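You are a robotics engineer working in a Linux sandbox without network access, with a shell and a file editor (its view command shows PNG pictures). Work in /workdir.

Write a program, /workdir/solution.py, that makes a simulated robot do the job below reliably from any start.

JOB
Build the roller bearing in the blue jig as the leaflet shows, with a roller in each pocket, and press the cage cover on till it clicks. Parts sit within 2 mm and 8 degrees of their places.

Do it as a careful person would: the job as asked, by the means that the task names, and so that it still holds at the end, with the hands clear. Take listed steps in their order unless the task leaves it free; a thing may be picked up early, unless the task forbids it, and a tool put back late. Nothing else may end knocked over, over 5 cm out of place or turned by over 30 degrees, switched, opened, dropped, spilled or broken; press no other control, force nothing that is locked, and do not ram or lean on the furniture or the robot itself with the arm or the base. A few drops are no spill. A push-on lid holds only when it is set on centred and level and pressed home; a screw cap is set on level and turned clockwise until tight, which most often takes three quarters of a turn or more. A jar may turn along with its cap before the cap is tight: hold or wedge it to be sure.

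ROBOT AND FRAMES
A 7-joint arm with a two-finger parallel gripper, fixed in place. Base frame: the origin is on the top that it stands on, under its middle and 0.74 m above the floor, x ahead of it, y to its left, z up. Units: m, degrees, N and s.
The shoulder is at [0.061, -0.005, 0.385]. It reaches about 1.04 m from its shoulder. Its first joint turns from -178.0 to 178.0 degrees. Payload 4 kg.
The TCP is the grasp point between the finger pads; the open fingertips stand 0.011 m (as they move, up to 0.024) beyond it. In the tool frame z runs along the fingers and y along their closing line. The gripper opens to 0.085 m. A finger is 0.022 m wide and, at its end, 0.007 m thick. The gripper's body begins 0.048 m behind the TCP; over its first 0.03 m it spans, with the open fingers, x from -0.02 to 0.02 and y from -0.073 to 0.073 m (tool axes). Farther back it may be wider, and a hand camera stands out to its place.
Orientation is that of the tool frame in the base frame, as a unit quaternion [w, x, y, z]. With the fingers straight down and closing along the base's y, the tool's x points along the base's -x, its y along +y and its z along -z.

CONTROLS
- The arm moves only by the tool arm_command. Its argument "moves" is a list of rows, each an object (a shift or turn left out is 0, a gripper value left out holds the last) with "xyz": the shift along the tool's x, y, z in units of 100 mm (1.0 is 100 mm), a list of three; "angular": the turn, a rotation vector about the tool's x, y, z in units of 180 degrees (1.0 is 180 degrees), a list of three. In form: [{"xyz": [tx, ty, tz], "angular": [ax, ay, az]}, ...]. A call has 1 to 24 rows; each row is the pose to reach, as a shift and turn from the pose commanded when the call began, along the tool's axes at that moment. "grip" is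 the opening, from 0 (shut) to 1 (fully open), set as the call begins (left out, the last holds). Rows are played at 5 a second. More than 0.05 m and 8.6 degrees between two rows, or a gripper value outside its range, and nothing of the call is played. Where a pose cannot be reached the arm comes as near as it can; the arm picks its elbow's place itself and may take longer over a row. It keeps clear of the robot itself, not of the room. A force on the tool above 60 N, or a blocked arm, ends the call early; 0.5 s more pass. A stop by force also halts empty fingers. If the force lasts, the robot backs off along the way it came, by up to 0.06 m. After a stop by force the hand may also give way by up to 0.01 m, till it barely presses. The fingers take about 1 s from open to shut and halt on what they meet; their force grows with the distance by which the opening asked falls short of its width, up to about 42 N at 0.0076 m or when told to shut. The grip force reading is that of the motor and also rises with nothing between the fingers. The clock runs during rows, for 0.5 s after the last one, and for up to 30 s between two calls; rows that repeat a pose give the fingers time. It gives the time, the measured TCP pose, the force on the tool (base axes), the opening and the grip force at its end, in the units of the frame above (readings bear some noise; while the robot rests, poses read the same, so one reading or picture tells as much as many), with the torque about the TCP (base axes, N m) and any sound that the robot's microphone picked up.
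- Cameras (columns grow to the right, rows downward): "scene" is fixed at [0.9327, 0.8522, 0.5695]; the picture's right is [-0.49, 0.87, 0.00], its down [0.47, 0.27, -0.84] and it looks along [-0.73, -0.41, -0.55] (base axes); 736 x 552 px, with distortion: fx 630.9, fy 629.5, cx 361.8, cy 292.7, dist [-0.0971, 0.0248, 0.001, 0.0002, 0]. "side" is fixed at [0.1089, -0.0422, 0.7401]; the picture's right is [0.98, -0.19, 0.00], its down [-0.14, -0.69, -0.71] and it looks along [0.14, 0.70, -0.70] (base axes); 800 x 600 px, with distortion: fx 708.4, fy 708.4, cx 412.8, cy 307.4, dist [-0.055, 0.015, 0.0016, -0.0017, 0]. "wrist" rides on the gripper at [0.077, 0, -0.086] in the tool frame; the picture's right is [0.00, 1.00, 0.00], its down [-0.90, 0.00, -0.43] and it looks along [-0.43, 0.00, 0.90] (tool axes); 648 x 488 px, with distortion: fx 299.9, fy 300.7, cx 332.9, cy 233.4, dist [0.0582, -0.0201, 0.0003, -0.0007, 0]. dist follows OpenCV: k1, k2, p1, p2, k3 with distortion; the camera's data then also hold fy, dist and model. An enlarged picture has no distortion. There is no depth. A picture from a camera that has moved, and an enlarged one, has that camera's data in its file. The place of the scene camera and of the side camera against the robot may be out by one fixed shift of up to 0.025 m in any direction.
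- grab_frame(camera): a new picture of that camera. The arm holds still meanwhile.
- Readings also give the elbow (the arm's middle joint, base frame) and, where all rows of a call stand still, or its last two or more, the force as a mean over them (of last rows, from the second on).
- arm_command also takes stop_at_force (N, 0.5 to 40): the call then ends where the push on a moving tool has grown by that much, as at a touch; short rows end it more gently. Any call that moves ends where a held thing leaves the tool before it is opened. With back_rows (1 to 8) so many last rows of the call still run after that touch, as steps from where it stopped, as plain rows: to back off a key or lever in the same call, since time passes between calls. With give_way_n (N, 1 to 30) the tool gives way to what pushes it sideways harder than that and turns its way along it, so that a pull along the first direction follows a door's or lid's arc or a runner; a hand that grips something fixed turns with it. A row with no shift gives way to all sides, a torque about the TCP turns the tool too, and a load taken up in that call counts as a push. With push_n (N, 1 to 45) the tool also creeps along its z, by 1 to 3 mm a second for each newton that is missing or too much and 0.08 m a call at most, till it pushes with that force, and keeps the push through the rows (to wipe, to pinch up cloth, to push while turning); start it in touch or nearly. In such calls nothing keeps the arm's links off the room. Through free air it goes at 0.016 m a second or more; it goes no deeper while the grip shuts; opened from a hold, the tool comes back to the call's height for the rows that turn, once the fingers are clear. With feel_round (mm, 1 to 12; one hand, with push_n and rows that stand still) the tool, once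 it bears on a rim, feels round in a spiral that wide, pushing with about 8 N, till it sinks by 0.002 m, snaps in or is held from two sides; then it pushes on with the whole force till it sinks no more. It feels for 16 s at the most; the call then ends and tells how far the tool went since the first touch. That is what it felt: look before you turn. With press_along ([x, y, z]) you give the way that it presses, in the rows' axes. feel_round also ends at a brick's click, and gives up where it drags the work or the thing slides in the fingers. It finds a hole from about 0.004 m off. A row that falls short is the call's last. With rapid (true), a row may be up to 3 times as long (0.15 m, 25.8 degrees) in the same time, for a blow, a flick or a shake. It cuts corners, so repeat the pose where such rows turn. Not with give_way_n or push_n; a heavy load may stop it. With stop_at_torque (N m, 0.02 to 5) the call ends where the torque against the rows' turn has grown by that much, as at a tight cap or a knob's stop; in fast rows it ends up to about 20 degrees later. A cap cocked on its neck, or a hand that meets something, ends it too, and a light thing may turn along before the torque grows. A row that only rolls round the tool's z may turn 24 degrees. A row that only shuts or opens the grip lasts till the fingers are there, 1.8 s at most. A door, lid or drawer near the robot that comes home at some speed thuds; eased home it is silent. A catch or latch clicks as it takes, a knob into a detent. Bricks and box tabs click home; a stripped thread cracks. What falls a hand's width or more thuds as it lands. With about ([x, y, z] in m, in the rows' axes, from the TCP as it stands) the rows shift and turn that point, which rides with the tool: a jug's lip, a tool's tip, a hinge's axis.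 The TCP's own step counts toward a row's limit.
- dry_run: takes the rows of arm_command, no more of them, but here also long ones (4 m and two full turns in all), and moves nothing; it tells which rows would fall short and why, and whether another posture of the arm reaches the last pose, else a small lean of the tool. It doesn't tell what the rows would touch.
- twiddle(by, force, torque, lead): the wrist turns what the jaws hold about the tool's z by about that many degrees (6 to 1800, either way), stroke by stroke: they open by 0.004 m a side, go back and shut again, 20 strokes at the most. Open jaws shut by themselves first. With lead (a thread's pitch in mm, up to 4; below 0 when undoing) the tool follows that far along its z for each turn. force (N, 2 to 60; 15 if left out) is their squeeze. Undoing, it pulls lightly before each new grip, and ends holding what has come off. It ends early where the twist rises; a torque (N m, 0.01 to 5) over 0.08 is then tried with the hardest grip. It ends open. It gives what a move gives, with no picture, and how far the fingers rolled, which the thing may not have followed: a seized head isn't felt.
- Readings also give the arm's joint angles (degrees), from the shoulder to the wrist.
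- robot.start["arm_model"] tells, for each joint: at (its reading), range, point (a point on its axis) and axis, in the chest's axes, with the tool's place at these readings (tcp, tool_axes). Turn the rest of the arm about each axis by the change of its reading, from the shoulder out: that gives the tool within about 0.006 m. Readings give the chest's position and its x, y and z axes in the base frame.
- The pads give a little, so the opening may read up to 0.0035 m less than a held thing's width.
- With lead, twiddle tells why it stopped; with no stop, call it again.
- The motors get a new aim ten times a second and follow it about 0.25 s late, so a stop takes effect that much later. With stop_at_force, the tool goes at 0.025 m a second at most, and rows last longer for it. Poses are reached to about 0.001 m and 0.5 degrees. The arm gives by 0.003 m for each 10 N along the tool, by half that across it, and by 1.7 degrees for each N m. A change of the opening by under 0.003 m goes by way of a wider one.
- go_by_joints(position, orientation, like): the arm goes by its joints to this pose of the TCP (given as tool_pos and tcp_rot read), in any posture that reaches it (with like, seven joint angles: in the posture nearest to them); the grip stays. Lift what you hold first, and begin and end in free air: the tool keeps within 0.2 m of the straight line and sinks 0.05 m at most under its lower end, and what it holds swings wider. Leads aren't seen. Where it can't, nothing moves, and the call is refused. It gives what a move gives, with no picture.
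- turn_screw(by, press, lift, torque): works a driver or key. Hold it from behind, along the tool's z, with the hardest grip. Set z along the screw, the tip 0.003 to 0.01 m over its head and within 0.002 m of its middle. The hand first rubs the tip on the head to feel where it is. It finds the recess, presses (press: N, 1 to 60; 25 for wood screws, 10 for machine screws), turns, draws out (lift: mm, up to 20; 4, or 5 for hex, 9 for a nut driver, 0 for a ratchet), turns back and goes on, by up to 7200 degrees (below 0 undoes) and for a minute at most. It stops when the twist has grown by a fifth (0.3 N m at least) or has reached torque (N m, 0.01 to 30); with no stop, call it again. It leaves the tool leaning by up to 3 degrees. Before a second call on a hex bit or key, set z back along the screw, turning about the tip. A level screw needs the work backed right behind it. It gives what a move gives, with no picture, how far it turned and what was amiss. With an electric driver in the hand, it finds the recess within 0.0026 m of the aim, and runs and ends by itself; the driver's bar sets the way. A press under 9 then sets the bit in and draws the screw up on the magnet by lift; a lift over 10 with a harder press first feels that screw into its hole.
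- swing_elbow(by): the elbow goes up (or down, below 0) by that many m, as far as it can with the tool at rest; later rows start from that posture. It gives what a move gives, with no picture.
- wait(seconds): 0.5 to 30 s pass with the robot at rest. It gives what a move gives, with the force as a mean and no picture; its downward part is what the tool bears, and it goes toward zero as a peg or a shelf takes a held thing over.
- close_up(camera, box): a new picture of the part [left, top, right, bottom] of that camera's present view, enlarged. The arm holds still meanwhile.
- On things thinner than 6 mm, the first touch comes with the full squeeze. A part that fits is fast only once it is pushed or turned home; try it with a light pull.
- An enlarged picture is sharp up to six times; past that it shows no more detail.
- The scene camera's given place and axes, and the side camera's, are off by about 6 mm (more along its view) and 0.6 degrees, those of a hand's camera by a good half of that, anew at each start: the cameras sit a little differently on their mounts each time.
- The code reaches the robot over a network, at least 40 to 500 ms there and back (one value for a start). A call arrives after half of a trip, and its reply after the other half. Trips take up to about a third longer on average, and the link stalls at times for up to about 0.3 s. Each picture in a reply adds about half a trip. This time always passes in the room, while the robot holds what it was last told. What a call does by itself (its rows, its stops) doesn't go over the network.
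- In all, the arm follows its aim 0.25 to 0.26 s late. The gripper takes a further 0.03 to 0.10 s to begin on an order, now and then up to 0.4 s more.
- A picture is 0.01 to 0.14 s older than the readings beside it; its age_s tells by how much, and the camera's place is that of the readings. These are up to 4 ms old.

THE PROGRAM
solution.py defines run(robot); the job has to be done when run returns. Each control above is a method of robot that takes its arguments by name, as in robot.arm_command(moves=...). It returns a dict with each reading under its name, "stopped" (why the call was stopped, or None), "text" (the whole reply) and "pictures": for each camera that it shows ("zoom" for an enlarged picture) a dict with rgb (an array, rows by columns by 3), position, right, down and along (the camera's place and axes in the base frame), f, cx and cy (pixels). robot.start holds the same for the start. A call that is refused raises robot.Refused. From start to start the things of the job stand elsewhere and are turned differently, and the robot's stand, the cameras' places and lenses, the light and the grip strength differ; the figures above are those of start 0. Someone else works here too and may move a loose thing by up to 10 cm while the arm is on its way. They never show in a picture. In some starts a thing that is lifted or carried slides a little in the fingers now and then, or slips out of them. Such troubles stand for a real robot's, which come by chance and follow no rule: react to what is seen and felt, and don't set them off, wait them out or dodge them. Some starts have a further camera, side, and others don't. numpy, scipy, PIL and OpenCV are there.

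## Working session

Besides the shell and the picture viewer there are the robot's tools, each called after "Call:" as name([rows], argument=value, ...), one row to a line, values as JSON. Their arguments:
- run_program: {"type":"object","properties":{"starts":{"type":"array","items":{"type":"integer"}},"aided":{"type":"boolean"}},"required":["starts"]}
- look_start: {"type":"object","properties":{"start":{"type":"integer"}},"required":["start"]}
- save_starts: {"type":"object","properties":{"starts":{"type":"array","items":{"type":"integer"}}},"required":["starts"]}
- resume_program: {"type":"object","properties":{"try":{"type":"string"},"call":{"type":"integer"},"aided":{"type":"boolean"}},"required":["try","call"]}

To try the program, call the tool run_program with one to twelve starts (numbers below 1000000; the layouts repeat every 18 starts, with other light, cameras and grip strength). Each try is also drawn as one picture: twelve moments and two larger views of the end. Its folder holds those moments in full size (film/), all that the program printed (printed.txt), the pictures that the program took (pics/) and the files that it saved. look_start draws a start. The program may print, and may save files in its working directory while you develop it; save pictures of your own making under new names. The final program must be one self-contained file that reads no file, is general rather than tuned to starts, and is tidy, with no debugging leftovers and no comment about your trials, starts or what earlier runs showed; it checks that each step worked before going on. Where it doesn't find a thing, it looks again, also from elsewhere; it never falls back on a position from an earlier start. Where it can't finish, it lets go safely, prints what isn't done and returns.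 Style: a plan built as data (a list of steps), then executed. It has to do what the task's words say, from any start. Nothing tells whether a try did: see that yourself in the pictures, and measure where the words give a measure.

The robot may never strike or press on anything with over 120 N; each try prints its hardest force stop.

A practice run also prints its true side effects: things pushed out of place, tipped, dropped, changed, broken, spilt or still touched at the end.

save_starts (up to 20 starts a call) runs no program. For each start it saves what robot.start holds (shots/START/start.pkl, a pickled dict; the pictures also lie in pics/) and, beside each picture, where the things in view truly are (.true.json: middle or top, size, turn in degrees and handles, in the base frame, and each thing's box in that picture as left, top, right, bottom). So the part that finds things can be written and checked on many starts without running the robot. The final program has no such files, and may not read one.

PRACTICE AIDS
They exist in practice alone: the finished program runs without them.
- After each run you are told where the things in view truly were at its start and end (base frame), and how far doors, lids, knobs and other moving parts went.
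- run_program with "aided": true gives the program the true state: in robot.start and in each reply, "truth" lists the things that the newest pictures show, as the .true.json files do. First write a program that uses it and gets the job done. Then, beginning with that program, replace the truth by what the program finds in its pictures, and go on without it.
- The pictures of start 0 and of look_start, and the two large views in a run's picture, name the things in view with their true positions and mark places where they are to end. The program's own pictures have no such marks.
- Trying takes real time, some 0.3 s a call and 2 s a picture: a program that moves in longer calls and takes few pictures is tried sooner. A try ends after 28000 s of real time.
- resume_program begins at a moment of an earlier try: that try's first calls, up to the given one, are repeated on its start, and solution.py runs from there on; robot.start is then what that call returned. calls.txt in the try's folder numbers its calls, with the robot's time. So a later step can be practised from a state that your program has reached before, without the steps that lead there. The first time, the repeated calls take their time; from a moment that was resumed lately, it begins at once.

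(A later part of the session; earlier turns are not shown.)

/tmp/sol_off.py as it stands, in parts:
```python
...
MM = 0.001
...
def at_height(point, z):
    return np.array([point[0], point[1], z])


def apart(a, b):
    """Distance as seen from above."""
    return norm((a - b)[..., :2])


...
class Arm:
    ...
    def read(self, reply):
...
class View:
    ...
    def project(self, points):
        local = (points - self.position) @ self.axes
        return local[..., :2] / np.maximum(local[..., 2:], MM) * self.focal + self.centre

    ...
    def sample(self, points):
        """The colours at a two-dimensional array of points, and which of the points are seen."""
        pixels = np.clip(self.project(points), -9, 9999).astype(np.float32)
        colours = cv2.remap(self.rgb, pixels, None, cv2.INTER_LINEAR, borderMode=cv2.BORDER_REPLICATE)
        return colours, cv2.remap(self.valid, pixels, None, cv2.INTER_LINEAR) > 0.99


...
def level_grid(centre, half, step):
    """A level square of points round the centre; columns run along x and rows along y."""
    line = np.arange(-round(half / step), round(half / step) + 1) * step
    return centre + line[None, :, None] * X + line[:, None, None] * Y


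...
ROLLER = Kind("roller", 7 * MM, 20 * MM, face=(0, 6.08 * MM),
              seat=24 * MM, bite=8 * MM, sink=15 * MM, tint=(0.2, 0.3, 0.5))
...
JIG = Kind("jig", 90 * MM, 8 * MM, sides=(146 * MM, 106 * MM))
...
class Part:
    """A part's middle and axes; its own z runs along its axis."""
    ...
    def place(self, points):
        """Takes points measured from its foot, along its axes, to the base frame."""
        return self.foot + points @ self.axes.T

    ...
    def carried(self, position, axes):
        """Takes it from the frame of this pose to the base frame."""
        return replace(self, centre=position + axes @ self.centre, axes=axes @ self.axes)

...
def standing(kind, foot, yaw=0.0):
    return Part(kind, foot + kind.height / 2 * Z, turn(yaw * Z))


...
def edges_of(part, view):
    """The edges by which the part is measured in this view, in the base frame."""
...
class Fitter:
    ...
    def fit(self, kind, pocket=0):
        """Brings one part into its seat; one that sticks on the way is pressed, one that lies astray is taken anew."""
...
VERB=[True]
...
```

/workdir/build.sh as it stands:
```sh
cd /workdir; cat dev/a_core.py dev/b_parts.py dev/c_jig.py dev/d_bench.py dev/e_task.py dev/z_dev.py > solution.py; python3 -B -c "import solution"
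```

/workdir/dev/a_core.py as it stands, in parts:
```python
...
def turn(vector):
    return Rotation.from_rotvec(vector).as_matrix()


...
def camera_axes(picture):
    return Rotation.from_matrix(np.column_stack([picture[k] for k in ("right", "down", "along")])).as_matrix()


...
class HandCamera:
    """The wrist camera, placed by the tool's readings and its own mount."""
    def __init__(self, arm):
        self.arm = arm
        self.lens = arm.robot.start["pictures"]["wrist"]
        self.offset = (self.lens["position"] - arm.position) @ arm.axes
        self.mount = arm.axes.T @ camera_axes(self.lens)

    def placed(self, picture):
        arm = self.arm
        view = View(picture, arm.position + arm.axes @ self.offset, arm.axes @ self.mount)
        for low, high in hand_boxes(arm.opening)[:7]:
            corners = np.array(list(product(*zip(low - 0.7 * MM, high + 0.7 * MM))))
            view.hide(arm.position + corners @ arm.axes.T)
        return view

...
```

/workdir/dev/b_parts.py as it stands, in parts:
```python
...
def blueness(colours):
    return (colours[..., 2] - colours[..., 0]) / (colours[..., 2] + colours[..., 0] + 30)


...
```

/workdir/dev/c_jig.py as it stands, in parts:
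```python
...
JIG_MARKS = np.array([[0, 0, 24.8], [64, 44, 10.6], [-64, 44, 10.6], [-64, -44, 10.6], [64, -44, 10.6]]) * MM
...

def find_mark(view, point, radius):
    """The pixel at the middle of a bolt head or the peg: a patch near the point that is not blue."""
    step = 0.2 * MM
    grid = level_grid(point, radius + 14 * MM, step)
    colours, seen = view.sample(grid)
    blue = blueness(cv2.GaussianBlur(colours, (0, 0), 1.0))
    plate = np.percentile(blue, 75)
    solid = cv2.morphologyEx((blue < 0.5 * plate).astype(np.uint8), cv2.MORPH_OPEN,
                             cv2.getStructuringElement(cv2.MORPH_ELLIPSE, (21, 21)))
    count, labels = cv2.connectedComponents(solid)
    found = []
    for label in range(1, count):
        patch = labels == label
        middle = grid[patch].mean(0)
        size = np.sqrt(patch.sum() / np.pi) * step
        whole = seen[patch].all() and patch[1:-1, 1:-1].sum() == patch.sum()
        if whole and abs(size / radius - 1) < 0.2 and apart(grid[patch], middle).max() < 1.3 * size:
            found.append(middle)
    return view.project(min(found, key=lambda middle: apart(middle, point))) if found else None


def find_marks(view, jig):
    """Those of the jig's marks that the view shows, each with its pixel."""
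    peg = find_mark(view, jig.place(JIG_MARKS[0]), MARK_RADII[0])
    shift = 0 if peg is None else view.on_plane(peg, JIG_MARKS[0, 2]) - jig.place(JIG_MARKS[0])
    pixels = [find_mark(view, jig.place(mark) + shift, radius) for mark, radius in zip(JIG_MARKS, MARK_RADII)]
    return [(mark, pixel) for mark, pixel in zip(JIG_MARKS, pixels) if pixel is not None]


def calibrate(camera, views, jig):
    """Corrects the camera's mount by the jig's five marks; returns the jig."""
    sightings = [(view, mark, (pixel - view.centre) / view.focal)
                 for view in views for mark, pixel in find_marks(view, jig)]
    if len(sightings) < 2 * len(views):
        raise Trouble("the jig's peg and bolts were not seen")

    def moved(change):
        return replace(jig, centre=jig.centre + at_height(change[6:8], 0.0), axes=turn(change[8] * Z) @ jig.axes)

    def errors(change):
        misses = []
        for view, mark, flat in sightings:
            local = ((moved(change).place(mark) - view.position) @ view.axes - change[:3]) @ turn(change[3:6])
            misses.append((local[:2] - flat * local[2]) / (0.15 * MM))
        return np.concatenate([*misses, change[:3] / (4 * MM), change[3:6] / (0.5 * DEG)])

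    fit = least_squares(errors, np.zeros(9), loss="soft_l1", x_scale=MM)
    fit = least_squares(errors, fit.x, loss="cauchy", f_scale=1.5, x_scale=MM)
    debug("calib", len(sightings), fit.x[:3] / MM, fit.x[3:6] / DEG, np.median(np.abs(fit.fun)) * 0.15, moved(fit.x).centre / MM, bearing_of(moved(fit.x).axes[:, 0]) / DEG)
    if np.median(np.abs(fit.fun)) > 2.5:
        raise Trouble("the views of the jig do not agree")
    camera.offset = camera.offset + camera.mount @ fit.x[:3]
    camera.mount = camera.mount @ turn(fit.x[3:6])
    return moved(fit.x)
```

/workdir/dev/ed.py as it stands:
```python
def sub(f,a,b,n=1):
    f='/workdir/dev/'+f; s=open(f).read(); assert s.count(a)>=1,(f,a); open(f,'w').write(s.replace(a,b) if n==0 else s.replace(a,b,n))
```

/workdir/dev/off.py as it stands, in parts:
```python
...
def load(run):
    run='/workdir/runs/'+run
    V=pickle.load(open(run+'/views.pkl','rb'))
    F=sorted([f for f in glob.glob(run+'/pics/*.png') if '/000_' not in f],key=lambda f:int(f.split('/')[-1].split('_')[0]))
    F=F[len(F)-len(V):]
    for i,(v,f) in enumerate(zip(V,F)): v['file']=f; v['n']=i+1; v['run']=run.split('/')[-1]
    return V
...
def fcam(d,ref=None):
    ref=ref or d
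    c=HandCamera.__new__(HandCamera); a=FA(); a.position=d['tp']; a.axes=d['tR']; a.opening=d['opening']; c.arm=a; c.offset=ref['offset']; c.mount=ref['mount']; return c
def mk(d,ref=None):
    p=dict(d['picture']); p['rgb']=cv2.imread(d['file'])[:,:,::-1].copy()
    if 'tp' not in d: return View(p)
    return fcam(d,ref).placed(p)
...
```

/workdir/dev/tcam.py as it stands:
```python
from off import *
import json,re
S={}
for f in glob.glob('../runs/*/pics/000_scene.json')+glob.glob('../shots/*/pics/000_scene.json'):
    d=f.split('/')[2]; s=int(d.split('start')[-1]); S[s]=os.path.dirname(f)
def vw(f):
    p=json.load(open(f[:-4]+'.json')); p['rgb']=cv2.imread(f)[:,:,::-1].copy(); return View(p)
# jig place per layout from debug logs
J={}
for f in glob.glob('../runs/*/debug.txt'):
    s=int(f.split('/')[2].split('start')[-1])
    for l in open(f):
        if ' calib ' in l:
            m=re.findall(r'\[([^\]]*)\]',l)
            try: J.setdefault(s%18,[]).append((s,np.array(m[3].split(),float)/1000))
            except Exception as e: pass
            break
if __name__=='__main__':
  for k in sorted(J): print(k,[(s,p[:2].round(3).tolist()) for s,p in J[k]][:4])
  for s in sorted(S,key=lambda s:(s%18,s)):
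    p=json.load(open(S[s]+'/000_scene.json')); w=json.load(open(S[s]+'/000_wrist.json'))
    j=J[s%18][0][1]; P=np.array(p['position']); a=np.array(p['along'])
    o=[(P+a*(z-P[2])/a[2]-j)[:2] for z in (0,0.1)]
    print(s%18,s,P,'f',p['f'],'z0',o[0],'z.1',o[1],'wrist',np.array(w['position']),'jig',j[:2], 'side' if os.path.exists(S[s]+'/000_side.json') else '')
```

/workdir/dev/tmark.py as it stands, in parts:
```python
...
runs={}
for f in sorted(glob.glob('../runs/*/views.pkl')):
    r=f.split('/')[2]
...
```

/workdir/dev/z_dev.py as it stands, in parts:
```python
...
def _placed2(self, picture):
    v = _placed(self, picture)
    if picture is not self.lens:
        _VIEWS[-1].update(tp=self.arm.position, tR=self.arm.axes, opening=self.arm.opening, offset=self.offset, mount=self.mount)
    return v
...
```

```bash
cd /workdir/dev && python3 - <<'E'
s=open('c_jig.py').read()
a=s.index('def find_mark(view'); b=s.index('def find_marks(')
s=s[:a]+'''def find_mark(view, point, radius):
    """The pixel at the middle of a bolt head or the peg: a round patch near the point that is not blue."""
    step = 0.2 * MM
    grid = level_grid(point, radius + 14 * MM, step)
    colours, seen = view.sample(grid)
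    colours = cv2.GaussianBlur(colours, (0, 0), 1.0)
    blue, light = blueness(colours), colours[..., 2]
    # Glare pales the paint, so ever stricter tests are tried, and at last one for the dark of a bolt.
    masks = [blue < 0.5 * np.percentile(blue, 75) - by for by in np.arange(0, 0.13, 0.02)]
    masks += [light < share * np.percentile(light, 75) for share in (0.55, 0.45, 0.65)]
    disc = cv2.getStructuringElement(cv2.MORPH_ELLIPSE, (21, 21))
    for mask in masks:
        count, labels = cv2.connectedComponents(cv2.morphologyEx(mask.astype(np.uint8), cv2.MORPH_OPEN, disc))
        found = []
        for label in range(1, count):
            patch = ndimage.binary_fill_holes(labels == label)
            middle = grid[patch].mean(0)
            size = np.sqrt(patch.sum() / np.pi) * step
            whole = seen[patch].all() and patch[1:-1, 1:-1].sum() == patch.sum()
            if whole and abs(size / radius - 1) < 0.2 and apart(grid[patch], middle).max() < 1.3 * size:
                found.append(middle)
        if found:
            return view.project(min(found, key=lambda middle: apart(middle, point)))
    return None


'''+s[b:]
open('c_jig.py','w').write(s)
E
cat > twr.py <<'E'
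from off import *
out=[]
for f in glob.glob('../shots/*/pics/000_wrist.png'):
    s=int(f.split('/')[2]); im=cv2.imread(f)[:,:,::-1].astype(np.float32)
    fin=np.vstack([im[440:480,130:190].reshape(-1,3),im[440:480,480:540].reshape(-1,3),im[462:485,280:380].reshape(-1,3)])
    c=np.median(fin,0); c=fin.mean(0)
    g=im.mean(2); hp=g-cv2.GaussianBlur(g,(0,0),1.2)
    noise=1.48*np.median(abs(hp[462:485,280:380]))
    # sharpness: the palm's upper edge
    col=g[425:475,300:360].mean(1); d=abs(np.diff(col)); sharp=d.max()/max(abs(col[max(d.argmax()-5,0)]-col[min(d.argmax()+6,49)]),1)
    out.append((s,c[2]/c[0],2*c[1]/(c[0]+c[2]),c.mean(),noise,sharp,g[:300].mean()))
out=np.array(out)
for c,n in enumerate(['b/r','green','finger','noise','sharp','mean'],1):
    o=out[np.argsort(out[:,c])]
    print(n,'med',np.median(out[:,c]).round(2),[(int(x[0]),round(x[c],2)) for x in o[:6].tolist()],[(int(x[0]),round(x[c],2)) for x in o[-6:].tolist()])
E
python3 twr.py; cat b_parts.py | sed -n 150,460p
```

```text
b/r med 0.85 [(372, 0.6), (393, 0.63), (328, 0.63), (394, 0.67), (7, 0.67), (366, 0.68)] [(350, 0.97), (389, 0.97), (3, 0.99), (309, 1.01), (210, 1.01), (323, 1.12)]
green med 1.0 [(310, 0.93), (353, 0.94), (351, 0.96), (327, 0.97), (336, 0.97), (330, 0.97)] [(302, 1.03), (382, 1.03), (207, 1.03), (1, 1.03), (205, 1.04), (206, 1.06)]
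finger med 44.93 [(14, 20.58), (322, 28.02), (9, 28.61), (382, 29.15), (389, 29.5), (215, 29.56)] [(351, 68.23), (355, 70.35), (36, 78.28), (324, 79.09), (378, 84.06), (342, 85.48)]
noise med 0.65 [(320, 0.57), (318, 0.57), (3, 0.57), (302, 0.57), (330, 0.58), (323, 0.58)] [(354, 1.38), (326, 1.41), (355, 1.43), (335, 1.51), (27, 1.99), (351, 2.49)]
sharp med 0.22 [(210, 0.12), (202, 0.13), (207, 0.13), (305, 0.13), (373, 0.14), (344, 0.14)] [(218, 1.66), (377, 2.03), (354, 2.61), (7, 2.71), (341, 4.8), (304, 5.27)]
mean med 109.75 [(5, 67.67), (203, 69.46), (14, 71.38), (306, 80.67), (339, 81.02), (358, 85.8)] [(381, 141.69), (13, 142.81), (202, 145.01), (211, 149.6), (332, 150.59), (397, 161.22)]
            sides = spokes(POCKETS) @ turn(end * POCKET_HALF_MOUTH * Z)
            sides = sides[sides @ eye > 1.5 * kind.radius]
            normals = np.cross(Z, sides)
        outward = unit(np.cross(unit(eye), np.cross(Z, arc))) * end
        edges.append((kind.radius * arc + end * half * Z, outward, np.cross(Z, arc)))
        edges += [(kind.radius * side + line, np.tile(normal, (20, 1)), np.tile(Z, (20, 1)))
                  for side, normal in zip(sides, normals)]
    return tuple(np.vstack(column) for column in zip(*edges))


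def edges_of(part, view):
    """The edges by which the part is measured in this view, in the base frame."""
    eye = (view.position - part.centre) @ part.axes
    sets = [mantle_edges(part.kind, eye)] if part.lying else []
    if not part.lying or abs(unit(eye)[2]) > 0.35:
        sets.append(face_edges(part.kind, eye[2] < 0))
    points, normals, tangents = (np.vstack(column) @ part.axes.T for column in zip(*sets))
    return points + part.centre, normals, tangents


def stamp(offsets, weights, step):
    """A correlation kernel with the weights spread round these level offsets."""
    half = int(np.abs(offsets[:, :2]).max() / step) + 2
    kernel = np.zeros((2 * half + 1, 2 * half + 1), np.float32)
    cell, share = np.divmod(offsets[:, :2] / step + half, 1)
    for corner in product((0, 1), repeat=2):
        column, row = (cell + corner).astype(int).T
        np.add.at(kernel, (row, column), weights * np.prod(1 - np.abs(share - corner), 1) / len(offsets))
    return kernel


def correlate(images, offsets, weights, step):
    return sum(cv2.filter2D(image.astype(np.float32), -1, stamp(offsets, weight, step), borderType=cv2.BORDER_CONSTANT)
               for image, weight in zip(images, weights))


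def gradients(image):
    return cv2.Scharr(image, -1, 1, 0, scale=1 / 32), cv2.Scharr(image, -1, 0, 1, scale=1 / 32)


def blueness(colours):
    return (colours[..., 2] - colours[..., 0]) / (colours[..., 2] + colours[..., 0] + 30)


def tinted(colours, kind):
    return np.log(colours + 12) @ np.array(kind.tint, np.float32)


def edge_field(colours, kind):
    """The way in which the kind's tint falls off, of nearly unit length at any clear edge."""
    slope = np.array(gradients(tinted(colours, kind)))
    return -slope / (np.hypot(*slope) + 0.04)


def face_map(view, kind, grid, step):
    """How much the top of such a part shows at each point of the grid, and how much of it is in view."""
    colours, seen = view.sample(grid)
    offsets, normals, _ = face_edges(kind)
    return correlate(edge_field(colours, kind), offsets, normals.T, step), correlate([seen], offsets, [1], step)


def ring_map(view, kind, grid, step):
    """The same for a ring of the part's tint and size."""
    colours, seen = view.sample(grid)
    offsets = np.vstack([share * kind.radius * spokes(64) for share in (0.79, 0.93, 0.3, 1.37)])
    score = correlate([tinted(colours, kind)], offsets, [np.repeat([2, 2, -2, -2], 64)], step)
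    return np.minimum(score, 1), correlate([seen], offsets, [1], step)


def patch_map(view, kind, grid, step):
    """The same for any small patch that stands out from all round it, as a lying part does."""
    colours, seen = view.sample(grid)
    size = np.hypot(kind.radius, kind.height / 2)
    shade = tinted(colours, kind) if kind is CAGE else np.log(colours.min(2) + 12)
    shade = cv2.GaussianBlur(shade, (0, 0), 0.2 * size / step)
    width = int(1.5 * size / step) | 1
    score = cv2.morphologyEx(shade, cv2.MORPH_TOPHAT, cv2.getStructuringElement(cv2.MORPH_ELLIPSE, (width, width)))
    offsets = 1.4 * size * spokes(48)
    around = cv2.dilate(score, (stamp(offsets, 1, step) > 0).astype(np.uint8))
    return np.tanh(1.5 * (score - 0.5 * around)), correlate([seen], offsets, [1], step)


def peaks(views, scorer, kind, centre, half, step=1.5 * MM):
    """The places on a level square where the views together score best, as (score, point)."""
    grid = level_grid(centre, half, step).astype(np.float32)
    total, weights = np.zeros((2, *grid.shape[:2]))
    for view in views:
        coarse = view.sample(grid[::8, ::8])[1] & (unit(view.position - grid[::8, ::8])[..., 2] > 0.6)
        if coarse.any():
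            window = tuple(slice(max(8 * i.min() - 8, 0), 8 * i.max() + 9) for i in np.nonzero(coarse))
            score, seen = scorer(view, kind, grid[window], step)
            weight = (seen > 0.97) * unit(view.position - grid[window])[..., 2] ** 3
            total[window] += weight * score
            weights[window] += weight
    score = total / (weights + 0.4)
    best = (score == ndimage.maximum_filter(score, int(2 * kind.radius / step))) & (score > 0.1)
    return sorted(zip(score[best], grid[best].astype(float)), key=lambda peak: -peak[0])


def slide(views, guesses, reach, step=0.3 * MM):
    """Slides guesses that share one middle over a level square and returns the best match."""
    kind, centre = guesses[0].kind, guesses[0].centre
    level = centre[2] + abs(guesses[0].axis[2]) * kind.height / 2
    margin = 2 * MM + norm(guesses[0].axis[:2]) * kind.height
    grid = level_grid(at_height(centre, level), reach + kind.radius + margin, step)
    scores = np.zeros((len(guesses), *grid.shape[:2]))
    for view in views:
        colours, seen = view.sample(grid)
        gx, gy = gradients(np.log(cv2.GaussianBlur(colours, (0, 0), 0.8) + 12))
        xx, yy, xy = (gx * gx).sum(2), (gy * gy).sum(2), (gx * gy).sum(2)
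        scale = seen / (xx + yy + 0.08 * np.sqrt(xx + yy) + 1e-5)
        for score, guess in zip(scores, guesses):
            points, _, tangents = edges_of(guess, view)
            flat = view.on_plane(view.project(points), level)
            angle = 2 * bearing_of(view.on_plane(view.project(points + 0.1 * MM * tangents), level) - flat)
            score -= correlate([(xx - yy) * scale, 2 * xy * scale], flat - centre,
                               [np.cos(angle), np.sin(angle)], step) / len(views)
    scores[:, apart(grid, centre) > reach] = -1
    index, row, column = np.unravel_index(scores.argmax(), scores.shape)
    return replace(guesses[index], centre=at_height(grid[row, column], centre[2]), match=scores.max())


def nearest_edges(view, points, normals, window):
    """Along each normal: the way to the clearest edge within the window, its strength, and if it is in view."""
    step = min(0.5 * view.pixel_size(points.mean(0)), window / 4)
    ways = np.arange(-int(window / step) - 4, int(window / step) + 5) * step
    colours, seen = view.sample(points[:, None] + ways[:, None] * normals[:, None])
    slope = norm(ndimage.gaussian_filter1d(colours, 1.5, axis=1, order=1))
    slope *= view.pixel_size(points.mean(0)) / step / (colours.mean((1, 2))[:, None] + 25)
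    crest = (slope >= np.roll(slope, 1, 1)) & (slope > np.roll(slope, -1, 1)) & (np.abs(ways) <= window)
    best = np.clip((slope * crest * (1 - 0.5 * (ways / window) ** 2)).argmax(1), 1, len(ways) - 2)
    each = np.arange(len(points))
    before, peak, after = (slope[each, best + i] for i in (-1, 0, 1))
    between = np.clip((after - before) / np.maximum(4 * peak - 2 * before - 2 * after, 1e-9), -1, 1)
    return ways[best] + step * between, peak * crest[each, best], seen[each, best] & seen[:, len(ways) // 2]


def refine(views, part, slack, frame=np.eye(3), windows=(1.2, 0.8, 0.5, 0.4)):
    """Fits the part's pose to the edges in the views.

    `slack` is how far it may be off along (mm) and about (degrees) the frame's axes. The match is
    the share of its visible edges that are found where the pose has them.
    """
    slack = np.array(slack) * np.repeat([MM, DEG], 3)
    spent = np.zeros(6)
    for window in windows:
        slopes, misses, trust = [], [], []
        for view in views:
            points, normals, tangents = edges_of(part, view)
            way, strength, seen = nearest_edges(view, points, normals, window * MM)
            across = unit(np.cross(points - view.position, tangents))
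            slopes.append(np.hstack([across @ frame, np.cross(points - part.centre, across) @ frame])[seen] * slack)
            misses.append((way * np.sum(across * normals, 1))[seen])
            trust.append(np.clip((strength[seen] - 0.015) / 0.04, 0, 1))
        slopes, misses, trust = np.vstack(slopes), np.concatenate(misses), np.concatenate(trust)
        if len(misses) < 12:
            return replace(part, match=0.0)
        change = np.zeros(6)
        for spread in np.geomspace(window / 2, 0.07, 8) * MM:
            weight = trust / (1 + ((misses - slopes @ change) / spread) ** 2) / (0.2 * MM) ** 2
            change = np.linalg.solve(slopes.T * weight @ slopes + np.eye(6), slopes.T * weight @ misses - spent)
        spent += change
        shift, spin = (change * slack).reshape(2, 3) @ frame.T
        match = np.mean(trust * (np.abs(misses - slopes @ change) < 0.15 * MM))
        part = Part(part.kind, part.centre + shift, turn(spin) @ part.axes, match)
    return part


def measure(views, part, slack=RESTING, windows=(1.5, 0.8, 0.5, 0.4)):
    """Refines the pose in all views together; the match allows for each view being a little off."""
    slack = FREE if part.lying and part.kind is CAGE else slack
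    fits = []
    # A fit may catch on the wrong edge of a chamfer, so a poor one is begun again from a little aside.
    for shift in (np.zeros(3), *(CHAMFER * spokes(6))):
        fit = refine(views, replace(part, centre=part.centre + shift), slack, windows=windows)
        fit.match = np.mean([refine([view], fit, [0.3] * 6, windows=(0.6, 0.4)).match for view in views])
        fits.append(fit)
        if fit.match > 0.85:
            break
    return max(fits, key=lambda fit: fit.match)


def vetted(views, part):
    """Lowers the match of a roller that is not grey from above: pockets and holes have much the same outline."""
    if part.kind is not ROLLER:
        return part
    shares = []
    for view in views:
        outline = edges_of(part, view)[0]
        colours, _ = view.sample(np.linspace(outline.mean(0), outline, 5)[1:-1])
        shares.append(np.interp(blueness(colours), (-0.23, -0.14), (0, 1)).mean())
    return replace(part, match=part.match * np.interp(np.mean(shares), (0.4, 0.85), (0, 1)))


def postures(kind, ground, tilt):
    """Guesses at a part that is tipped by so many degrees, in every direction."""
    yaws = range(0, 360, 6 if tilt == 90 else 30 if tilt < 15 else 15) if tilt % 180 else [0]
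    spins = range(0, 45, 9 if tilt else 3) if kind is CAGE and tilt <= 90 else [0]
    return [tipped(kind, ground, yaw * DEG, tilt * DEG, spin * DEG) for yaw, spin in product(yaws, spins)]


def recognise(views, kind, grounds, reach):
    """The best match for such a part near one of the ground points: upright, overturned or leaning."""
    def best(parts, count=1):
        return sorted(parts, key=lambda part: -part.match)[:count]

    def search(tilts, step):
        for part in best([slide(views, postures(kind, *case), reach, step) for case in product(grounds, tilts)], 5):
            # Streaks of light along a lying part look like its sides, so it is also tried beside them.
            for aside in np.arange(-3, 4) * 1.5 * MM if part.lying else [0.0]:
                yield replace(part, centre=part.centre + aside * np.cross(Z, part.axis))

    found = []
    for tilts in ([0, 180] if kind.back else [0], [] if kind is COVER else [90]):
        found = best(found + [vetted(views, measure(views, part)) for part in search(tilts, 0.3 * MM)])
        debug("level", tilts, found[0])
        if found[0].match > 0.75:
            return found[0]
    tilts = [6, 12, 18, 25, 32, 40] + ([174, 168, 162, 155] if kind.back else [] if kind is COVER else [55, 70, 82])
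    leaning = best(vetted(views, measure(views, part, FREE, (2.5, 1.5, 0.8, 0.5, 0.4)))
                   for part in search(tilts, 0.7 * MM))[0]
    debug("leaning", leaning)
    return leaning if leaning.match > max(found[0].match + 0.2, CERTAIN) else found[0]
```

```bash
cd /workdir/dev && cat > twb.py <<'E'
from off import *
from tcam import J
VERB[0]=False
runs={}
for f in sorted(glob.glob('../runs/*/views.pkl')):
    r=f.split('/')[2]
    if int(r[:3])>=8: runs[int(r.split('start')[1])]=r
rows=[]
for s,r in runs.items():
    A=load(r); V=[d for d in A if d.get('kind')=='calib'][:8]
    if len(V)<8: continue
    j=J[s%18][0][1]
    C=[]
    for d in V:
        c,seen=mk(d,A[-1]).sample(level_grid(at_height(j,0.026),0.005,0.001)); C.append(np.median(c.reshape(-1,3),0))
    C=np.array(C); dark=C[np.argsort(C.max(1))[:3]]
    B=[]
    for d in [d for d in A if d.get('kind')=='hand' and d['held'][0]=='roller'][:16]:
        p=Part(ROLLER,d['held'][1],d['held'][2]).carried(d['tp'],d['tR']); v=mk(d)
        o=edges_of(p,v)[0]; c,_=v.sample(np.linspace(o.mean(0),o,5)[1:-1]); B.append(np.median(blueness(c)))
    m=dark.mean(0)
    rows.append((s,m[2]/m[0],m[1]/m[0],dark.max(1)[0],dark.max(1)[2],np.ptp(dark[:,2]/dark[:,0]),*(np.percentile(B,[0,50]) if B else (np.nan,np.nan))))
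rows=np.array(rows); rows=rows[np.argsort(rows[:,1])]
print(rows[:14]); print(rows[14:-6:5]); print(rows[-6:]); ok=~np.isnan(rows[:,-1]); print(np.corrcoef(rows[ok,1],rows[ok,-1])[0,1], np.median(rows,0))
E
python3 twb.py
```

```text
[[327.     0.8    0.89 167.91 247.55   0.1     nan    nan]
 [  7.     0.86   0.94 185.88 221.43   0.05  -0.1   -0.09]
 [379.     0.88   0.95 198.55 207.2    0.01    nan    nan]
 [328.     0.88   0.96 199.76 232.12   0.02    nan    nan]
 [ 11.     0.89   0.97 202.53 209.59   0.02  -0.08  -0.07]
 [ 76.     0.89   0.95 166.06 208.23   0.02    nan    nan]
 [ 35.     0.89   0.97 156.53 213.31   0.06  -0.1   -0.07]
 [ 24.     0.9    0.95 177.05 244.47   0.05  -0.23  -0.08]
 [ 14.     0.9    0.94 123.25 134.41   0.01  -0.07  -0.07]
 [ 37.     0.91   0.95 185.91 210.63   0.01    nan    nan]
 [ 31.     0.92   0.94 174.18 213.52   0.05  -0.07  -0.04]
 [ 25.     0.92   0.95 165.32 210.53   0.01  -0.06  -0.05]
 [ 33.     0.92   0.96 144.86 181.98   0.01    nan    nan]
 [216.     0.92   0.97 122.22 163.04   0.01    nan    nan]]
[[ 39.     0.92   0.97 163.39 184.17   0.01  -0.28  -0.04]
 [ 58.     0.94   0.95 180.88 194.4    0.04  -0.07  -0.05]
 [  8.     0.95   0.98 138.03 184.     0.01  -0.05  -0.03]
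 [204.     0.96   0.99 182.21 198.41   0.07    nan    nan]
 [ 54.     0.98   0.97 152.96 165.93   0.02  -0.06  -0.04]
 [346.     0.99   0.99 195.25 227.85   0.03    nan    nan]
 [ 36.     1.     1.01 148.17 181.88   0.    -0.03  -0.  ]
 [ 63.     1.01   1.   226.03 254.87   0.03  -0.03  -0.  ]
 [ 45.     1.03   1.02 224.06 241.91   0.05    nan    nan]]
[[ 60.     1.04   1.02 163.63 177.95   0.01  -0.19  -0.  ]
 [ 59.     1.05   1.03 147.77 177.     0.01  -0.21   0.  ]
 [ 16.     1.06   1.02 135.29 166.58   0.01  -0.     0.  ]
 [210.     1.07   1.04 134.47 177.16   0.01    nan    nan]
 [ 23.     1.07   1.06 149.98 198.71   0.    -0.01   0.  ]
 [ 79.     1.08   1.03 172.66 186.41   0.01    nan    nan]]
0.901199680805428 [ 39.     0.97   0.99 165.14 198.71   0.01    nan    nan]
```

```bash
cd /workdir/dev && python3 - <<'E'
from ed import sub
sub('a_core.py','''        self.mount = arm.axes.T @ camera_axes(self.lens)
''','''        self.mount = arm.axes.T @ camera_axes(self.lens)
        self.balance = np.ones(3, np.float32)   # gains that take out its colour cast
''')
sub('a_core.py','''arm.axes @ self.mount)
        for low''','''arm.axes @ self.mount)
        view.rgb = np.minimum(view.rgb * self.balance, 255)
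        for low''')
sub('c_jig.py','''    camera.mount = camera.mount @ turn(fit.x[3:6])
''','''    camera.mount = camera.mount @ turn(fit.x[3:6])
    # The steel peg shows what grey looks like; its darker views are free of glare.
    peg = level_grid(moved(fit.x).place(JIG_MARKS[0]), 5 * MM, MM)
    grey = np.mean(sorted((np.median(view.sample(peg)[0], (0, 1)) for view in views), key=max)[:3], 0)
    camera.balance *= np.clip(grey.mean() / grey, 0.85, 1.15)
''')
sub('c_jig.py','''Corrects the camera's mount by the jig's five marks; returns the jig.''','''Corrects the camera's mount and colours by the jig's five marks; returns the jig.''')
E
cd .. && sh build.sh && cd dev && python3 - <<'E'
from off import *
V=[d for d in load('024_start327') if d.get('kind')=='calib'][:8]
HandCamera.balance=np.ones(3,np.float32)
c=fcam(V[0]); c.balance=np.ones(3,np.float32); calibrate(c,[mk(d) for d in V],standing(JIG,*V[0]['jig'])); print(c.balance,mk(V[0]).rgb.dtype)
E
python3 - <<'E'
from ed import sub
sub('off.py',"c.mount=ref['mount']; return c","c.mount=ref['mount']; c.balance=ref.get('balance',np.ones(3,np.float32)).copy(); return c")
sub('z_dev.py',"mount=self.mount)","mount=self.mount, balance=self.balance.copy())")
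E
cd .. && sh build.sh
```

```text
calib 35 [-0.12  1.97 -2.24] [0.07 0.18 0.09] 0.21552822173042005 [ 349.95 -233.05    4.  ] -179.89302319450013
[0.9  1.01 1.12] float32
```

Call:
run_program(starts=[327,372,393,323,351,342,397,322], aided=false)

```text
start 327: the program ran to its end; ended at 807 s after 695 calls; force stops 0; side effects: none; picture: runs/025_start327/film.png
truly, at the start (base frame, m): outer ring middle [0.168, -0.326, 0.014], turned -104.0 degrees; brass cage middle [0.305, -0.363, 0.012], turned -115.0 degrees; steel roller middle [0.628, -0.328, 0.01], turned -96.0 degrees; steel roller middle [0.571, -0.164, 0.01], turned -97.0 degrees; steel roller middle [0.48, -0.186, 0.01], turned 9.0 degrees; steel roller middle [0.29, -0.211, 0.018], turned 67.0 degrees; steel roller middle [0.427, -0.356, 0.01], turned -26.0 degrees; steel roller middle [0.586, -0.105, 0.01], turned -25.0 degrees; steel roller middle [0.779, -0.222, 0.01], turned -83.0 degrees; steel roller middle [0.434, -0.288, 0.01], turned -156.0 degrees; inner ring middle [0.208, -0.076, 0.017], turned 29.0 degrees; bronze cage cover middle [0.727, -0.175, 0.017], turned -2.0 degrees; leaflet middle [0.348, 0.134, 0.133], turned 11.0 degrees; small orange bin middle [0.79, 0.182, 0.05], turned 4.0 degrees; ribbed beech block middle [0.727, -0.175, 0.007], turned -2.0 degrees; drilled beech board middle [0.562, -0.25, 0.008], turned -4.0 degrees
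truly, at the end (base frame, m): outer ring middle [0.35, -0.233, 0.034], turned -67.0 degrees; brass cage middle [0.35, -0.233, 0.032], turned -89.0 degrees; steel roller middle [0.35, -0.26, 0.034], turned -167.0 degrees; steel roller middle [0.331, -0.215, 0.034], turned -120.0 degrees; steel roller middle [0.368, -0.214, 0.034], turned 140.0 degrees; steel roller middle [0.324, -0.233, 0.034], turned 106.0 degrees; steel roller middle [0.349, -0.207, 0.034], turned -74.0 degrees; steel roller middle [0.331, -0.252, 0.034], turned 37.0 degrees; steel roller middle [0.369, -0.251, 0.034], turned -116.0 degrees; steel roller middle [0.376, -0.232, 0.034], turned -126.0 degrees; inner ring middle [0.35, -0.233, 0.037], turned 18.0 degrees; bronze cage cover middle [0.35, -0.233, 0.047], turned 43.0 degrees; drilled beech board middle [0.562, -0.25, 0.008], turned -4.0 degrees; leaflet middle [0.348, 0.134, 0.133], turned 11.0 degrees
set the cage in the outer ring: the cage is no longer where it was
The bearing is built.

start 372: the program ran to its end; ended at 959 s after 703 calls; force stops 0; side effects: none; picture: runs/025_start372/film.png
truly, at the start (base frame, m): outer ring middle [0.104, 0.319, 0.014], turned -52.0 degrees; brass cage middle [0.258, 0.36, 0.012], turned -109.0 degrees; steel roller middle [0.246, 0.196, 0.018], turned -3.0 degrees; steel roller middle [0.589, 0.116, 0.01], turned 59.0 degrees; steel roller middle [0.554, 0.221, 0.01], turned -27.0 degrees; steel roller middle [0.765, 0.24, 0.01], turned -143.0 degrees; steel roller middle [0.735, 0.19, 0.01], turned 21.0 degrees; steel roller middle [0.428, 0.105, 0.01], turned -174.0 degrees; steel roller middle [0.677, 0.142, 0.01], turned 33.0 degrees; steel roller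 middle [0.62, 0.32, 0.01], turned -120.0 degrees; inner ring middle [0.344, 0.109, 0.017], turned -150.0 degrees; bronze cage cover middle [0.655, 0.243, 0.017], turned 26.0 degrees; leaflet middle [0.268, 0.569, 0.133], turned -3.0 degrees
truly, at the end (base frame, m): outer ring middle [0.299, 0.217, 0.034], turned -105.0 degrees; brass cage middle [0.3, 0.217, 0.032], turned -136.0 degrees; steel roller middle [0.281, 0.199, 0.034], turned 15.0 degrees; steel roller middle [0.318, 0.198, 0.034], turned -6.0 degrees; steel roller middle [0.299, 0.191, 0.034], turned -36.0 degrees; steel roller middle [0.282, 0.235, 0.034], turned -36.0 degrees; steel roller middle [0.3, 0.243, 0.034], turned 101.0 degrees; steel roller middle [0.274, 0.217, 0.034], turned 166.0 degrees; steel roller middle [0.319, 0.235, 0.034], turned 51.0 degrees; steel roller middle [0.326, 0.216, 0.034], turned -146.0 degrees; inner ring middle [0.3, 0.217, 0.037], turned -143.0 degrees; bronze cage cover middle [0.3, 0.217, 0.047], turned 33.0 degrees; drilled beech board middle [0.493, 0.27, 0.008], turned 8.0 degrees; leaflet middle [0.268, 0.569, 0.133], turned -3.0 degrees; ribbed beech block middle [0.655, 0.243, 0.007], turned 26.0 degrees
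lay the cover on the cage: stopped in row 7: the held thing left the tool
The bearing is built.

start 393: the program ran to its end; ended at 875 s after 689 calls; force stops 0; side effects: none; picture: runs/025_start393/film.png
truly, at the start (base frame, m): outer ring middle [0.316, 0.204, 0.014], turned -141.0 degrees; brass cage middle [0.333, 0.368, 0.012], turned 144.0 degrees; steel roller middle [0.753, 0.137, 0.01], turned 56.0 degrees; steel roller middle [0.605, 0.355, 0.01], turned -176.0 degrees; steel roller middle [0.859, 0.188, 0.01], turned 91.0 degrees; steel roller middle [0.941, 0.275, 0.01], turned 16.0 degrees; steel roller middle [0.719, 0.107, 0.01], turned -2.0 degrees; steel roller middle [0.393, 0.296, 0.01], turned -29.0 degrees; steel roller middle [0.537, 0.145, 0.01], turned 150.0 degrees; steel roller middle [0.644, 0.301, 0.01], turned 36.0 degrees; inner ring middle [0.217, 0.047, 0.017], turned 37.0 degrees; bronze cage cover middle [0.9, 0.154, 0.017], turned -22.0 degrees; drilled beech board middle [0.71, 0.212, 0.008], turned 0.0 degrees; leaflet middle [0.547, 0.562, 0.133], turned 5.0 degrees
truly, at the end (base frame, m): outer ring middle [0.5, 0.217, 0.034], turned -149.0 degrees; brass cage middle [0.5, 0.217, 0.032], turned 135.0 degrees; steel roller middle [0.526, 0.217, 0.034], turned 35.0 degrees; steel roller middle [0.5, 0.191, 0.034], turned -123.0 degrees; steel roller middle [0.5, 0.243, 0.034], turned 169.0 degrees; steel roller middle [0.482, 0.236, 0.034], turned -41.0 degrees; steel roller middle [0.518, 0.199, 0.034], turned -57.0 degrees; steel roller middle [0.519, 0.235, 0.034], turned -38.0 degrees; steel roller middle [0.482, 0.199, 0.034], turned 180.0 degrees; steel roller middle [0.474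, 0.217, 0.034], turned 15.0 degrees; inner ring middle [0.5, 0.217, 0.037], turned 52.0 degrees; bronze cage cover middle [0.5, 0.217, 0.047], turned 30.0 degrees; drilled beech board middle [0.71, 0.212, 0.008], turned 0.0 degrees; leaflet middle [0.547, 0.562, 0.133], turned 5.0 degrees
The bearing is built.

start 323: the program ran to its end; ended at 903 s after 707 calls; force stops 0; side effects: none; picture: runs/025_start323/film.png
truly, at the start (base frame, m): outer ring middle [0.34, -0.356, 0.014], turned 61.0 degrees; brass cage middle [0.296, -0.194, 0.012], turned -74.0 degrees; steel roller middle [0.703, -0.269, 0.01], turned 41.0 degrees; steel roller middle [0.89, -0.245, 0.01], turned -116.0 degrees; steel roller middle [0.424, -0.347, 0.01], turned -107.0 degrees; steel roller middle [0.704, -0.359, 0.01], turned -76.0 degrees; steel roller middle [0.417, -0.16, 0.01], turned 118.0 degrees; steel roller middle [0.435, -0.123, 0.01], turned -141.0 degrees; steel roller middle [0.45, -0.301, 0.01], turned 74.0 degrees; steel roller middle [0.559, -0.173, 0.01], turned -36.0 degrees; inner ring middle [0.173, -0.35, 0.017], turned 51.0 degrees; bronze cage cover middle [0.771, -0.374, 0.017], turned 0.0 degrees
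truly, at the end (base frame, m): outer ring middle [0.45, -0.233, 0.034], turned 88.0 degrees; brass cage middle [0.45, -0.233, 0.032], turned -90.0 degrees; steel roller middle [0.45, -0.259, 0.034], turned 29.0 degrees; steel roller middle [0.431, -0.214, 0.034], turned -144.0 degrees; steel roller middle [0.469, -0.215, 0.034], turned -10.0 degrees; steel roller middle [0.45, -0.207, 0.034], turned -135.0 degrees; steel roller middle [0.469, -0.252, 0.034], turned 101.0 degrees; steel roller middle [0.476, -0.233, 0.034], turned -123.0 degrees; steel roller middle [0.432, -0.252, 0.034], turned -171.0 degrees; steel roller middle [0.424, -0.233, 0.034], turned -15.0 degrees; inner ring middle [0.45, -0.233, 0.037], turned 84.0 degrees; bronze cage cover middle [0.45, -0.233, 0.047], turned -30.0 degrees; leaflet middle [0.418, 0.032, 0.133], turned -2.0 degrees; drilled beech board middle [0.668, -0.215, 0.008], turned 2.0 degrees; ribbed beech block middle [0.771, -0.374, 0.007], turned 0.0 degrees
set the inner ring between the rollers: the fingers missed the inner ring
The bearing is built.

start 351: the program ran to its end; ended at 808 s after 616 calls; force stops 0; side effects: none; picture: runs/025_start351/film.png
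truly, at the start (base frame, m): outer ring middle [0.289, -0.406, 0.014], turned 123.0 degrees; brass cage middle [0.264, -0.029, 0.012], turned -139.0 degrees; steel roller middle [0.439, -0.199, 0.01], turned -25.0 degrees; steel roller middle [0.616, -0.301, 0.01], turned 149.0 degrees; steel roller middle [0.373, -0.258, 0.01], turned 133.0 degrees; steel roller middle [0.671, -0.139, 0.01], turned -172.0 degrees; steel roller middle [0.354, -0.104, 0.01], turned -91.0 degrees; steel roller middle [0.556, -0.317, 0.01], turned 153.0 degrees; steel roller middle [0.759, -0.121, 0.01], turned -91.0 degrees; steel roller middle [0.485, -0.042, 0.01], turned -175.0 degrees; inner ring middle [0.275, -0.301, 0.017], turned 161.0 degrees; bronze cage cover middle [0.745, -0.288, 0.017], turned -8.0 degrees; drilled beech board middle [0.564, -0.159, 0.008], turned -5.0 degrees; leaflet middle [0.364, 0.156, 0.133], turned 1.0 degrees; ribbed beech block middle [0.745, -0.288, 0.007], turned -8.0 degrees
truly, at the end (base frame, m): outer ring middle [0.35, -0.183, 0.034], turned 154.0 degrees; brass cage middle [0.35, -0.183, 0.032], turned -180.0 degrees; steel roller middle [0.324, -0.183, 0.034], turned 15.0 degrees; steel roller middle [0.368, -0.165, 0.034], turned -137.0 degrees; steel roller middle [0.332, -0.202, 0.034], turned -144.0 degrees; steel roller middle [0.35, -0.157, 0.034], turned 98.0 degrees; steel roller middle [0.35, -0.209, 0.034], turned -160.0 degrees; steel roller middle [0.376, -0.183, 0.034], turned -174.0 degrees; steel roller middle [0.331, -0.164, 0.034], turned -122.0 degrees; steel roller middle [0.368, -0.202, 0.034], turned 148.0 degrees; inner ring middle [0.35, -0.183, 0.037], turned -177.0 degrees; bronze cage cover middle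 [0.35, -0.183, 0.047], turned 44.0 degrees; drilled beech board middle [0.564, -0.159, 0.008], turned -5.0 degrees; leaflet middle [0.364, 0.156, 0.133], turned 1.0 degrees
The bearing is built.

start 342: the program ran to its end; ended at 949 s after 666 calls; force stops 0; side effects: none; picture: runs/025_start342/film.png
truly, at the start (base frame, m): outer ring middle [0.136, 0.333, 0.014], turned -136.0 degrees; brass cage middle [0.046, 0.544, 0.012], turned 118.0 degrees; steel roller middle [0.092, 0.458, 0.01], turned -121.0 degrees; steel roller middle [0.176, 0.393, 0.01], turned 24.0 degrees; steel roller middle [0.226, 0.642, 0.01], turned -65.0 degrees; steel roller middle [0.198, 0.692, 0.01], turned -75.0 degrees; steel roller middle [0.447, 0.564, 0.01], turned 104.0 degrees; steel roller middle [0.416, 0.65, 0.01], turned 90.0 degrees; steel roller middle [0.195, 0.626, 0.007], turned -85.0 degrees; steel roller middle [0.401, 0.798, 0.01], turned 90.0 degrees; inner ring middle [0.007, 0.384, 0.017], turned 150.0 degrees; bronze cage cover middle [0.45, 0.734, 0.017], turned 81.0 degrees; leaflet middle [-0.08, 0.705, 0.133], turned 58.0 degrees; bronze guide bush middle [-0.11, 0.233, 0.013], turned 45.0 degrees; bronze guide bush middle [-0.154, 0.189, 0.013], turned 45.0 degrees; round die insert middle [-0.065, 0.178, 0.007], turned 45.0 degrees
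truly, at the end (base frame, m): outer ring middle [0.2, 0.507, 0.034], turned -120.0 degrees; brass cage middle [0.2, 0.507, 0.032], turned 132.0 degrees; steel roller middle [0.218, 0.488, 0.034], turned -85.0 degrees; steel roller middle [0.181, 0.489, 0.034], turned -16.0 degrees; steel roller middle [0.219, 0.524, 0.034], turned -108.0 degrees; steel roller middle [0.199, 0.481, 0.034], turned -69.0 degrees; steel roller middle [0.183, 0.526, 0.034], turned -101.0 degrees; steel roller middle [0.174, 0.508, 0.034], turned 29.0 degrees; steel roller middle [0.201, 0.533, 0.034], turned -95.0 degrees; steel roller middle [0.226, 0.506, 0.034], turned 27.0 degrees; inner ring middle [0.2, 0.507, 0.037], turned 142.0 degrees; bronze cage cover middle [0.2, 0.507, 0.047], turned 156.0 degrees; drilled beech board middle [0.383, 0.555, 0.008], turned 71.0 degrees; leaflet middle [-0.08, 0.705, 0.133], turned 58.0 degrees; ribbed beech block middle [0.45, 0.734, 0.007], turned 81.0 degrees
The bearing is built.

start 397: the program ran to its end; ended at 862 s after 649 calls; force stops 0; side effects: none; picture: runs/025_start397/film.png
truly, at the start (base frame, m): outer ring middle [0.362, -0.042, 0.014], turned 50.0 degrees; brass cage middle [0.115, -0.231, 0.012], turned 0.0 degrees; steel roller middle [0.3, -0.267, 0.01], turned 74.0 degrees; steel roller middle [0.446, -0.225, 0.018], turned -124.0 degrees; steel roller middle [0.363, -0.14, 0.018], turned -21.0 degrees; steel roller middle [0.512, -0.252, 0.01], turned -155.0 degrees; steel roller middle [0.26, -0.173, 0.01], turned 61.0 degrees; steel roller middle [0.271, -0.21, 0.01], turned 29.0 degrees; steel roller middle [0.834, -0.226, 0.01], turned 25.0 degrees; steel roller middle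 [0.587, -0.099, 0.01], turned 20.0 degrees; inner ring middle [0.368, -0.32, 0.017], turned -148.0 degrees; bronze cage cover middle [0.77, -0.182, 0.017], turned 1.0 degrees; round die insert middle [-0.02, -0.228, 0.007], turned 0.0 degrees; bronze guide bush middle [-0.013, -0.158, 0.013], turned 0.0 degrees
truly, at the end (base frame, m): outer ring middle [0.4, -0.182, 0.034], turned 30.0 degrees; brass cage middle [0.4, -0.183, 0.032], turned 45.0 degrees; steel roller middle [0.426, -0.183, 0.034], turned 126.0 degrees; steel roller middle [0.381, -0.201, 0.034], turned -36.0 degrees; steel roller middle [0.419, -0.201, 0.034], turned -9.0 degrees; steel roller middle [0.374, -0.183, 0.034], turned 166.0 degrees; steel roller middle [0.4, -0.157, 0.034], turned 13.0 degrees; steel roller middle [0.418, -0.165, 0.034], turned 127.0 degrees; steel roller middle [0.382, -0.164, 0.034], turned -13.0 degrees; steel roller middle [0.4, -0.209, 0.034], turned -54.0 degrees; inner ring middle [0.4, -0.183, 0.037], turned -134.0 degrees; bronze cage cover middle [0.4, -0.183, 0.047], turned 46.0 degrees; drilled beech board middle [0.61, -0.188, 0.008], turned 0.0 degrees; leaflet middle [0.46, 0.162, 0.133], turned -9.0 degrees; ribbed beech block middle [0.77, -0.182, 0.007], turned 1.0 degrees
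The bearing is built.

start 322: the program ran to its end; ended at 976 s after 779 calls; force stops 0; side effects: none; picture: runs/025_start322/film.png
truly, at the start (base frame, m): outer ring middle [0.61, 0.345, 0.014], turned -57.0 degrees; brass cage middle [0.346, 0.226, 0.012], turned -147.0 degrees; steel roller middle [0.693, 0.124, 0.01], turned -157.0 degrees; steel roller middle [0.538, 0.11, 0.01], turned 42.0 degrees; steel roller middle [0.861, 0.258, 0.01], turned 8.0 degrees; steel roller middle [0.751, 0.135, 0.01], turned 17.0 degrees; steel roller middle [0.414, 0.334, 0.01], turned -173.0 degrees; steel roller middle [0.531, 0.269, 0.018], turned 101.0 degrees; steel roller middle [0.529, 0.347, 0.01], turned 149.0 degrees; steel roller middle [0.558, 0.195, 0.018], turned -31.0 degrees; inner ring middle [0.384, 0.023, 0.017], turned 132.0 degrees; bronze cage cover middle [0.764, 0.324, 0.017], turned -4.0 degrees; bronze guide bush middle [0.087, 0.242, 0.013], turned 0.0 degrees; leaflet middle [0.497, 0.547, 0.133], turned 9.0 degrees; round die insert middle [0.08, 0.172, 0.007], turned 0.0 degrees; drilled beech board middle [0.71, 0.212, 0.008], turned 0.0 degrees
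truly, at the end (base frame, m): outer ring middle [0.5, 0.217, 0.034], turned -58.0 degrees; brass cage middle [0.5, 0.217, 0.032], turned -135.0 degrees; steel roller middle [0.518, 0.199, 0.034], turned 148.0 degrees; steel roller middle [0.5, 0.191, 0.034], turned 127.0 degrees; steel roller middle [0.482, 0.235, 0.034], turned -57.0 degrees; steel roller middle [0.519, 0.235, 0.034], turned 58.0 degrees; steel roller middle [0.5, 0.243, 0.034], turned -120.0 degrees; steel roller middle [0.482, 0.199, 0.034], turned 82.0 degrees; steel roller middle [0.526, 0.216, 0.034], turned 109.0 degrees; steel roller middle [0.474, 0.217, 0.034], turned -12.0 degrees; inner ring middle [0.5, 0.217, 0.037], turned 151.0 degrees; bronze cage cover middle [0.5, 0.217, 0.047], turned -40.0 degrees; drilled beech board middle [0.71, 0.212, 0.008], turned 0.0 degrees; leaflet middle [0.497, 0.547, 0.133], turned 9.0 degrees; ribbed beech block middle [0.764, 0.324, 0.007], turned -4.0 degrees
put a roller in pocket 8: the roller has left the fingers
set the inner ring between the rollers: stopped in row 7: the held thing left the tool
The bearing is built.
```

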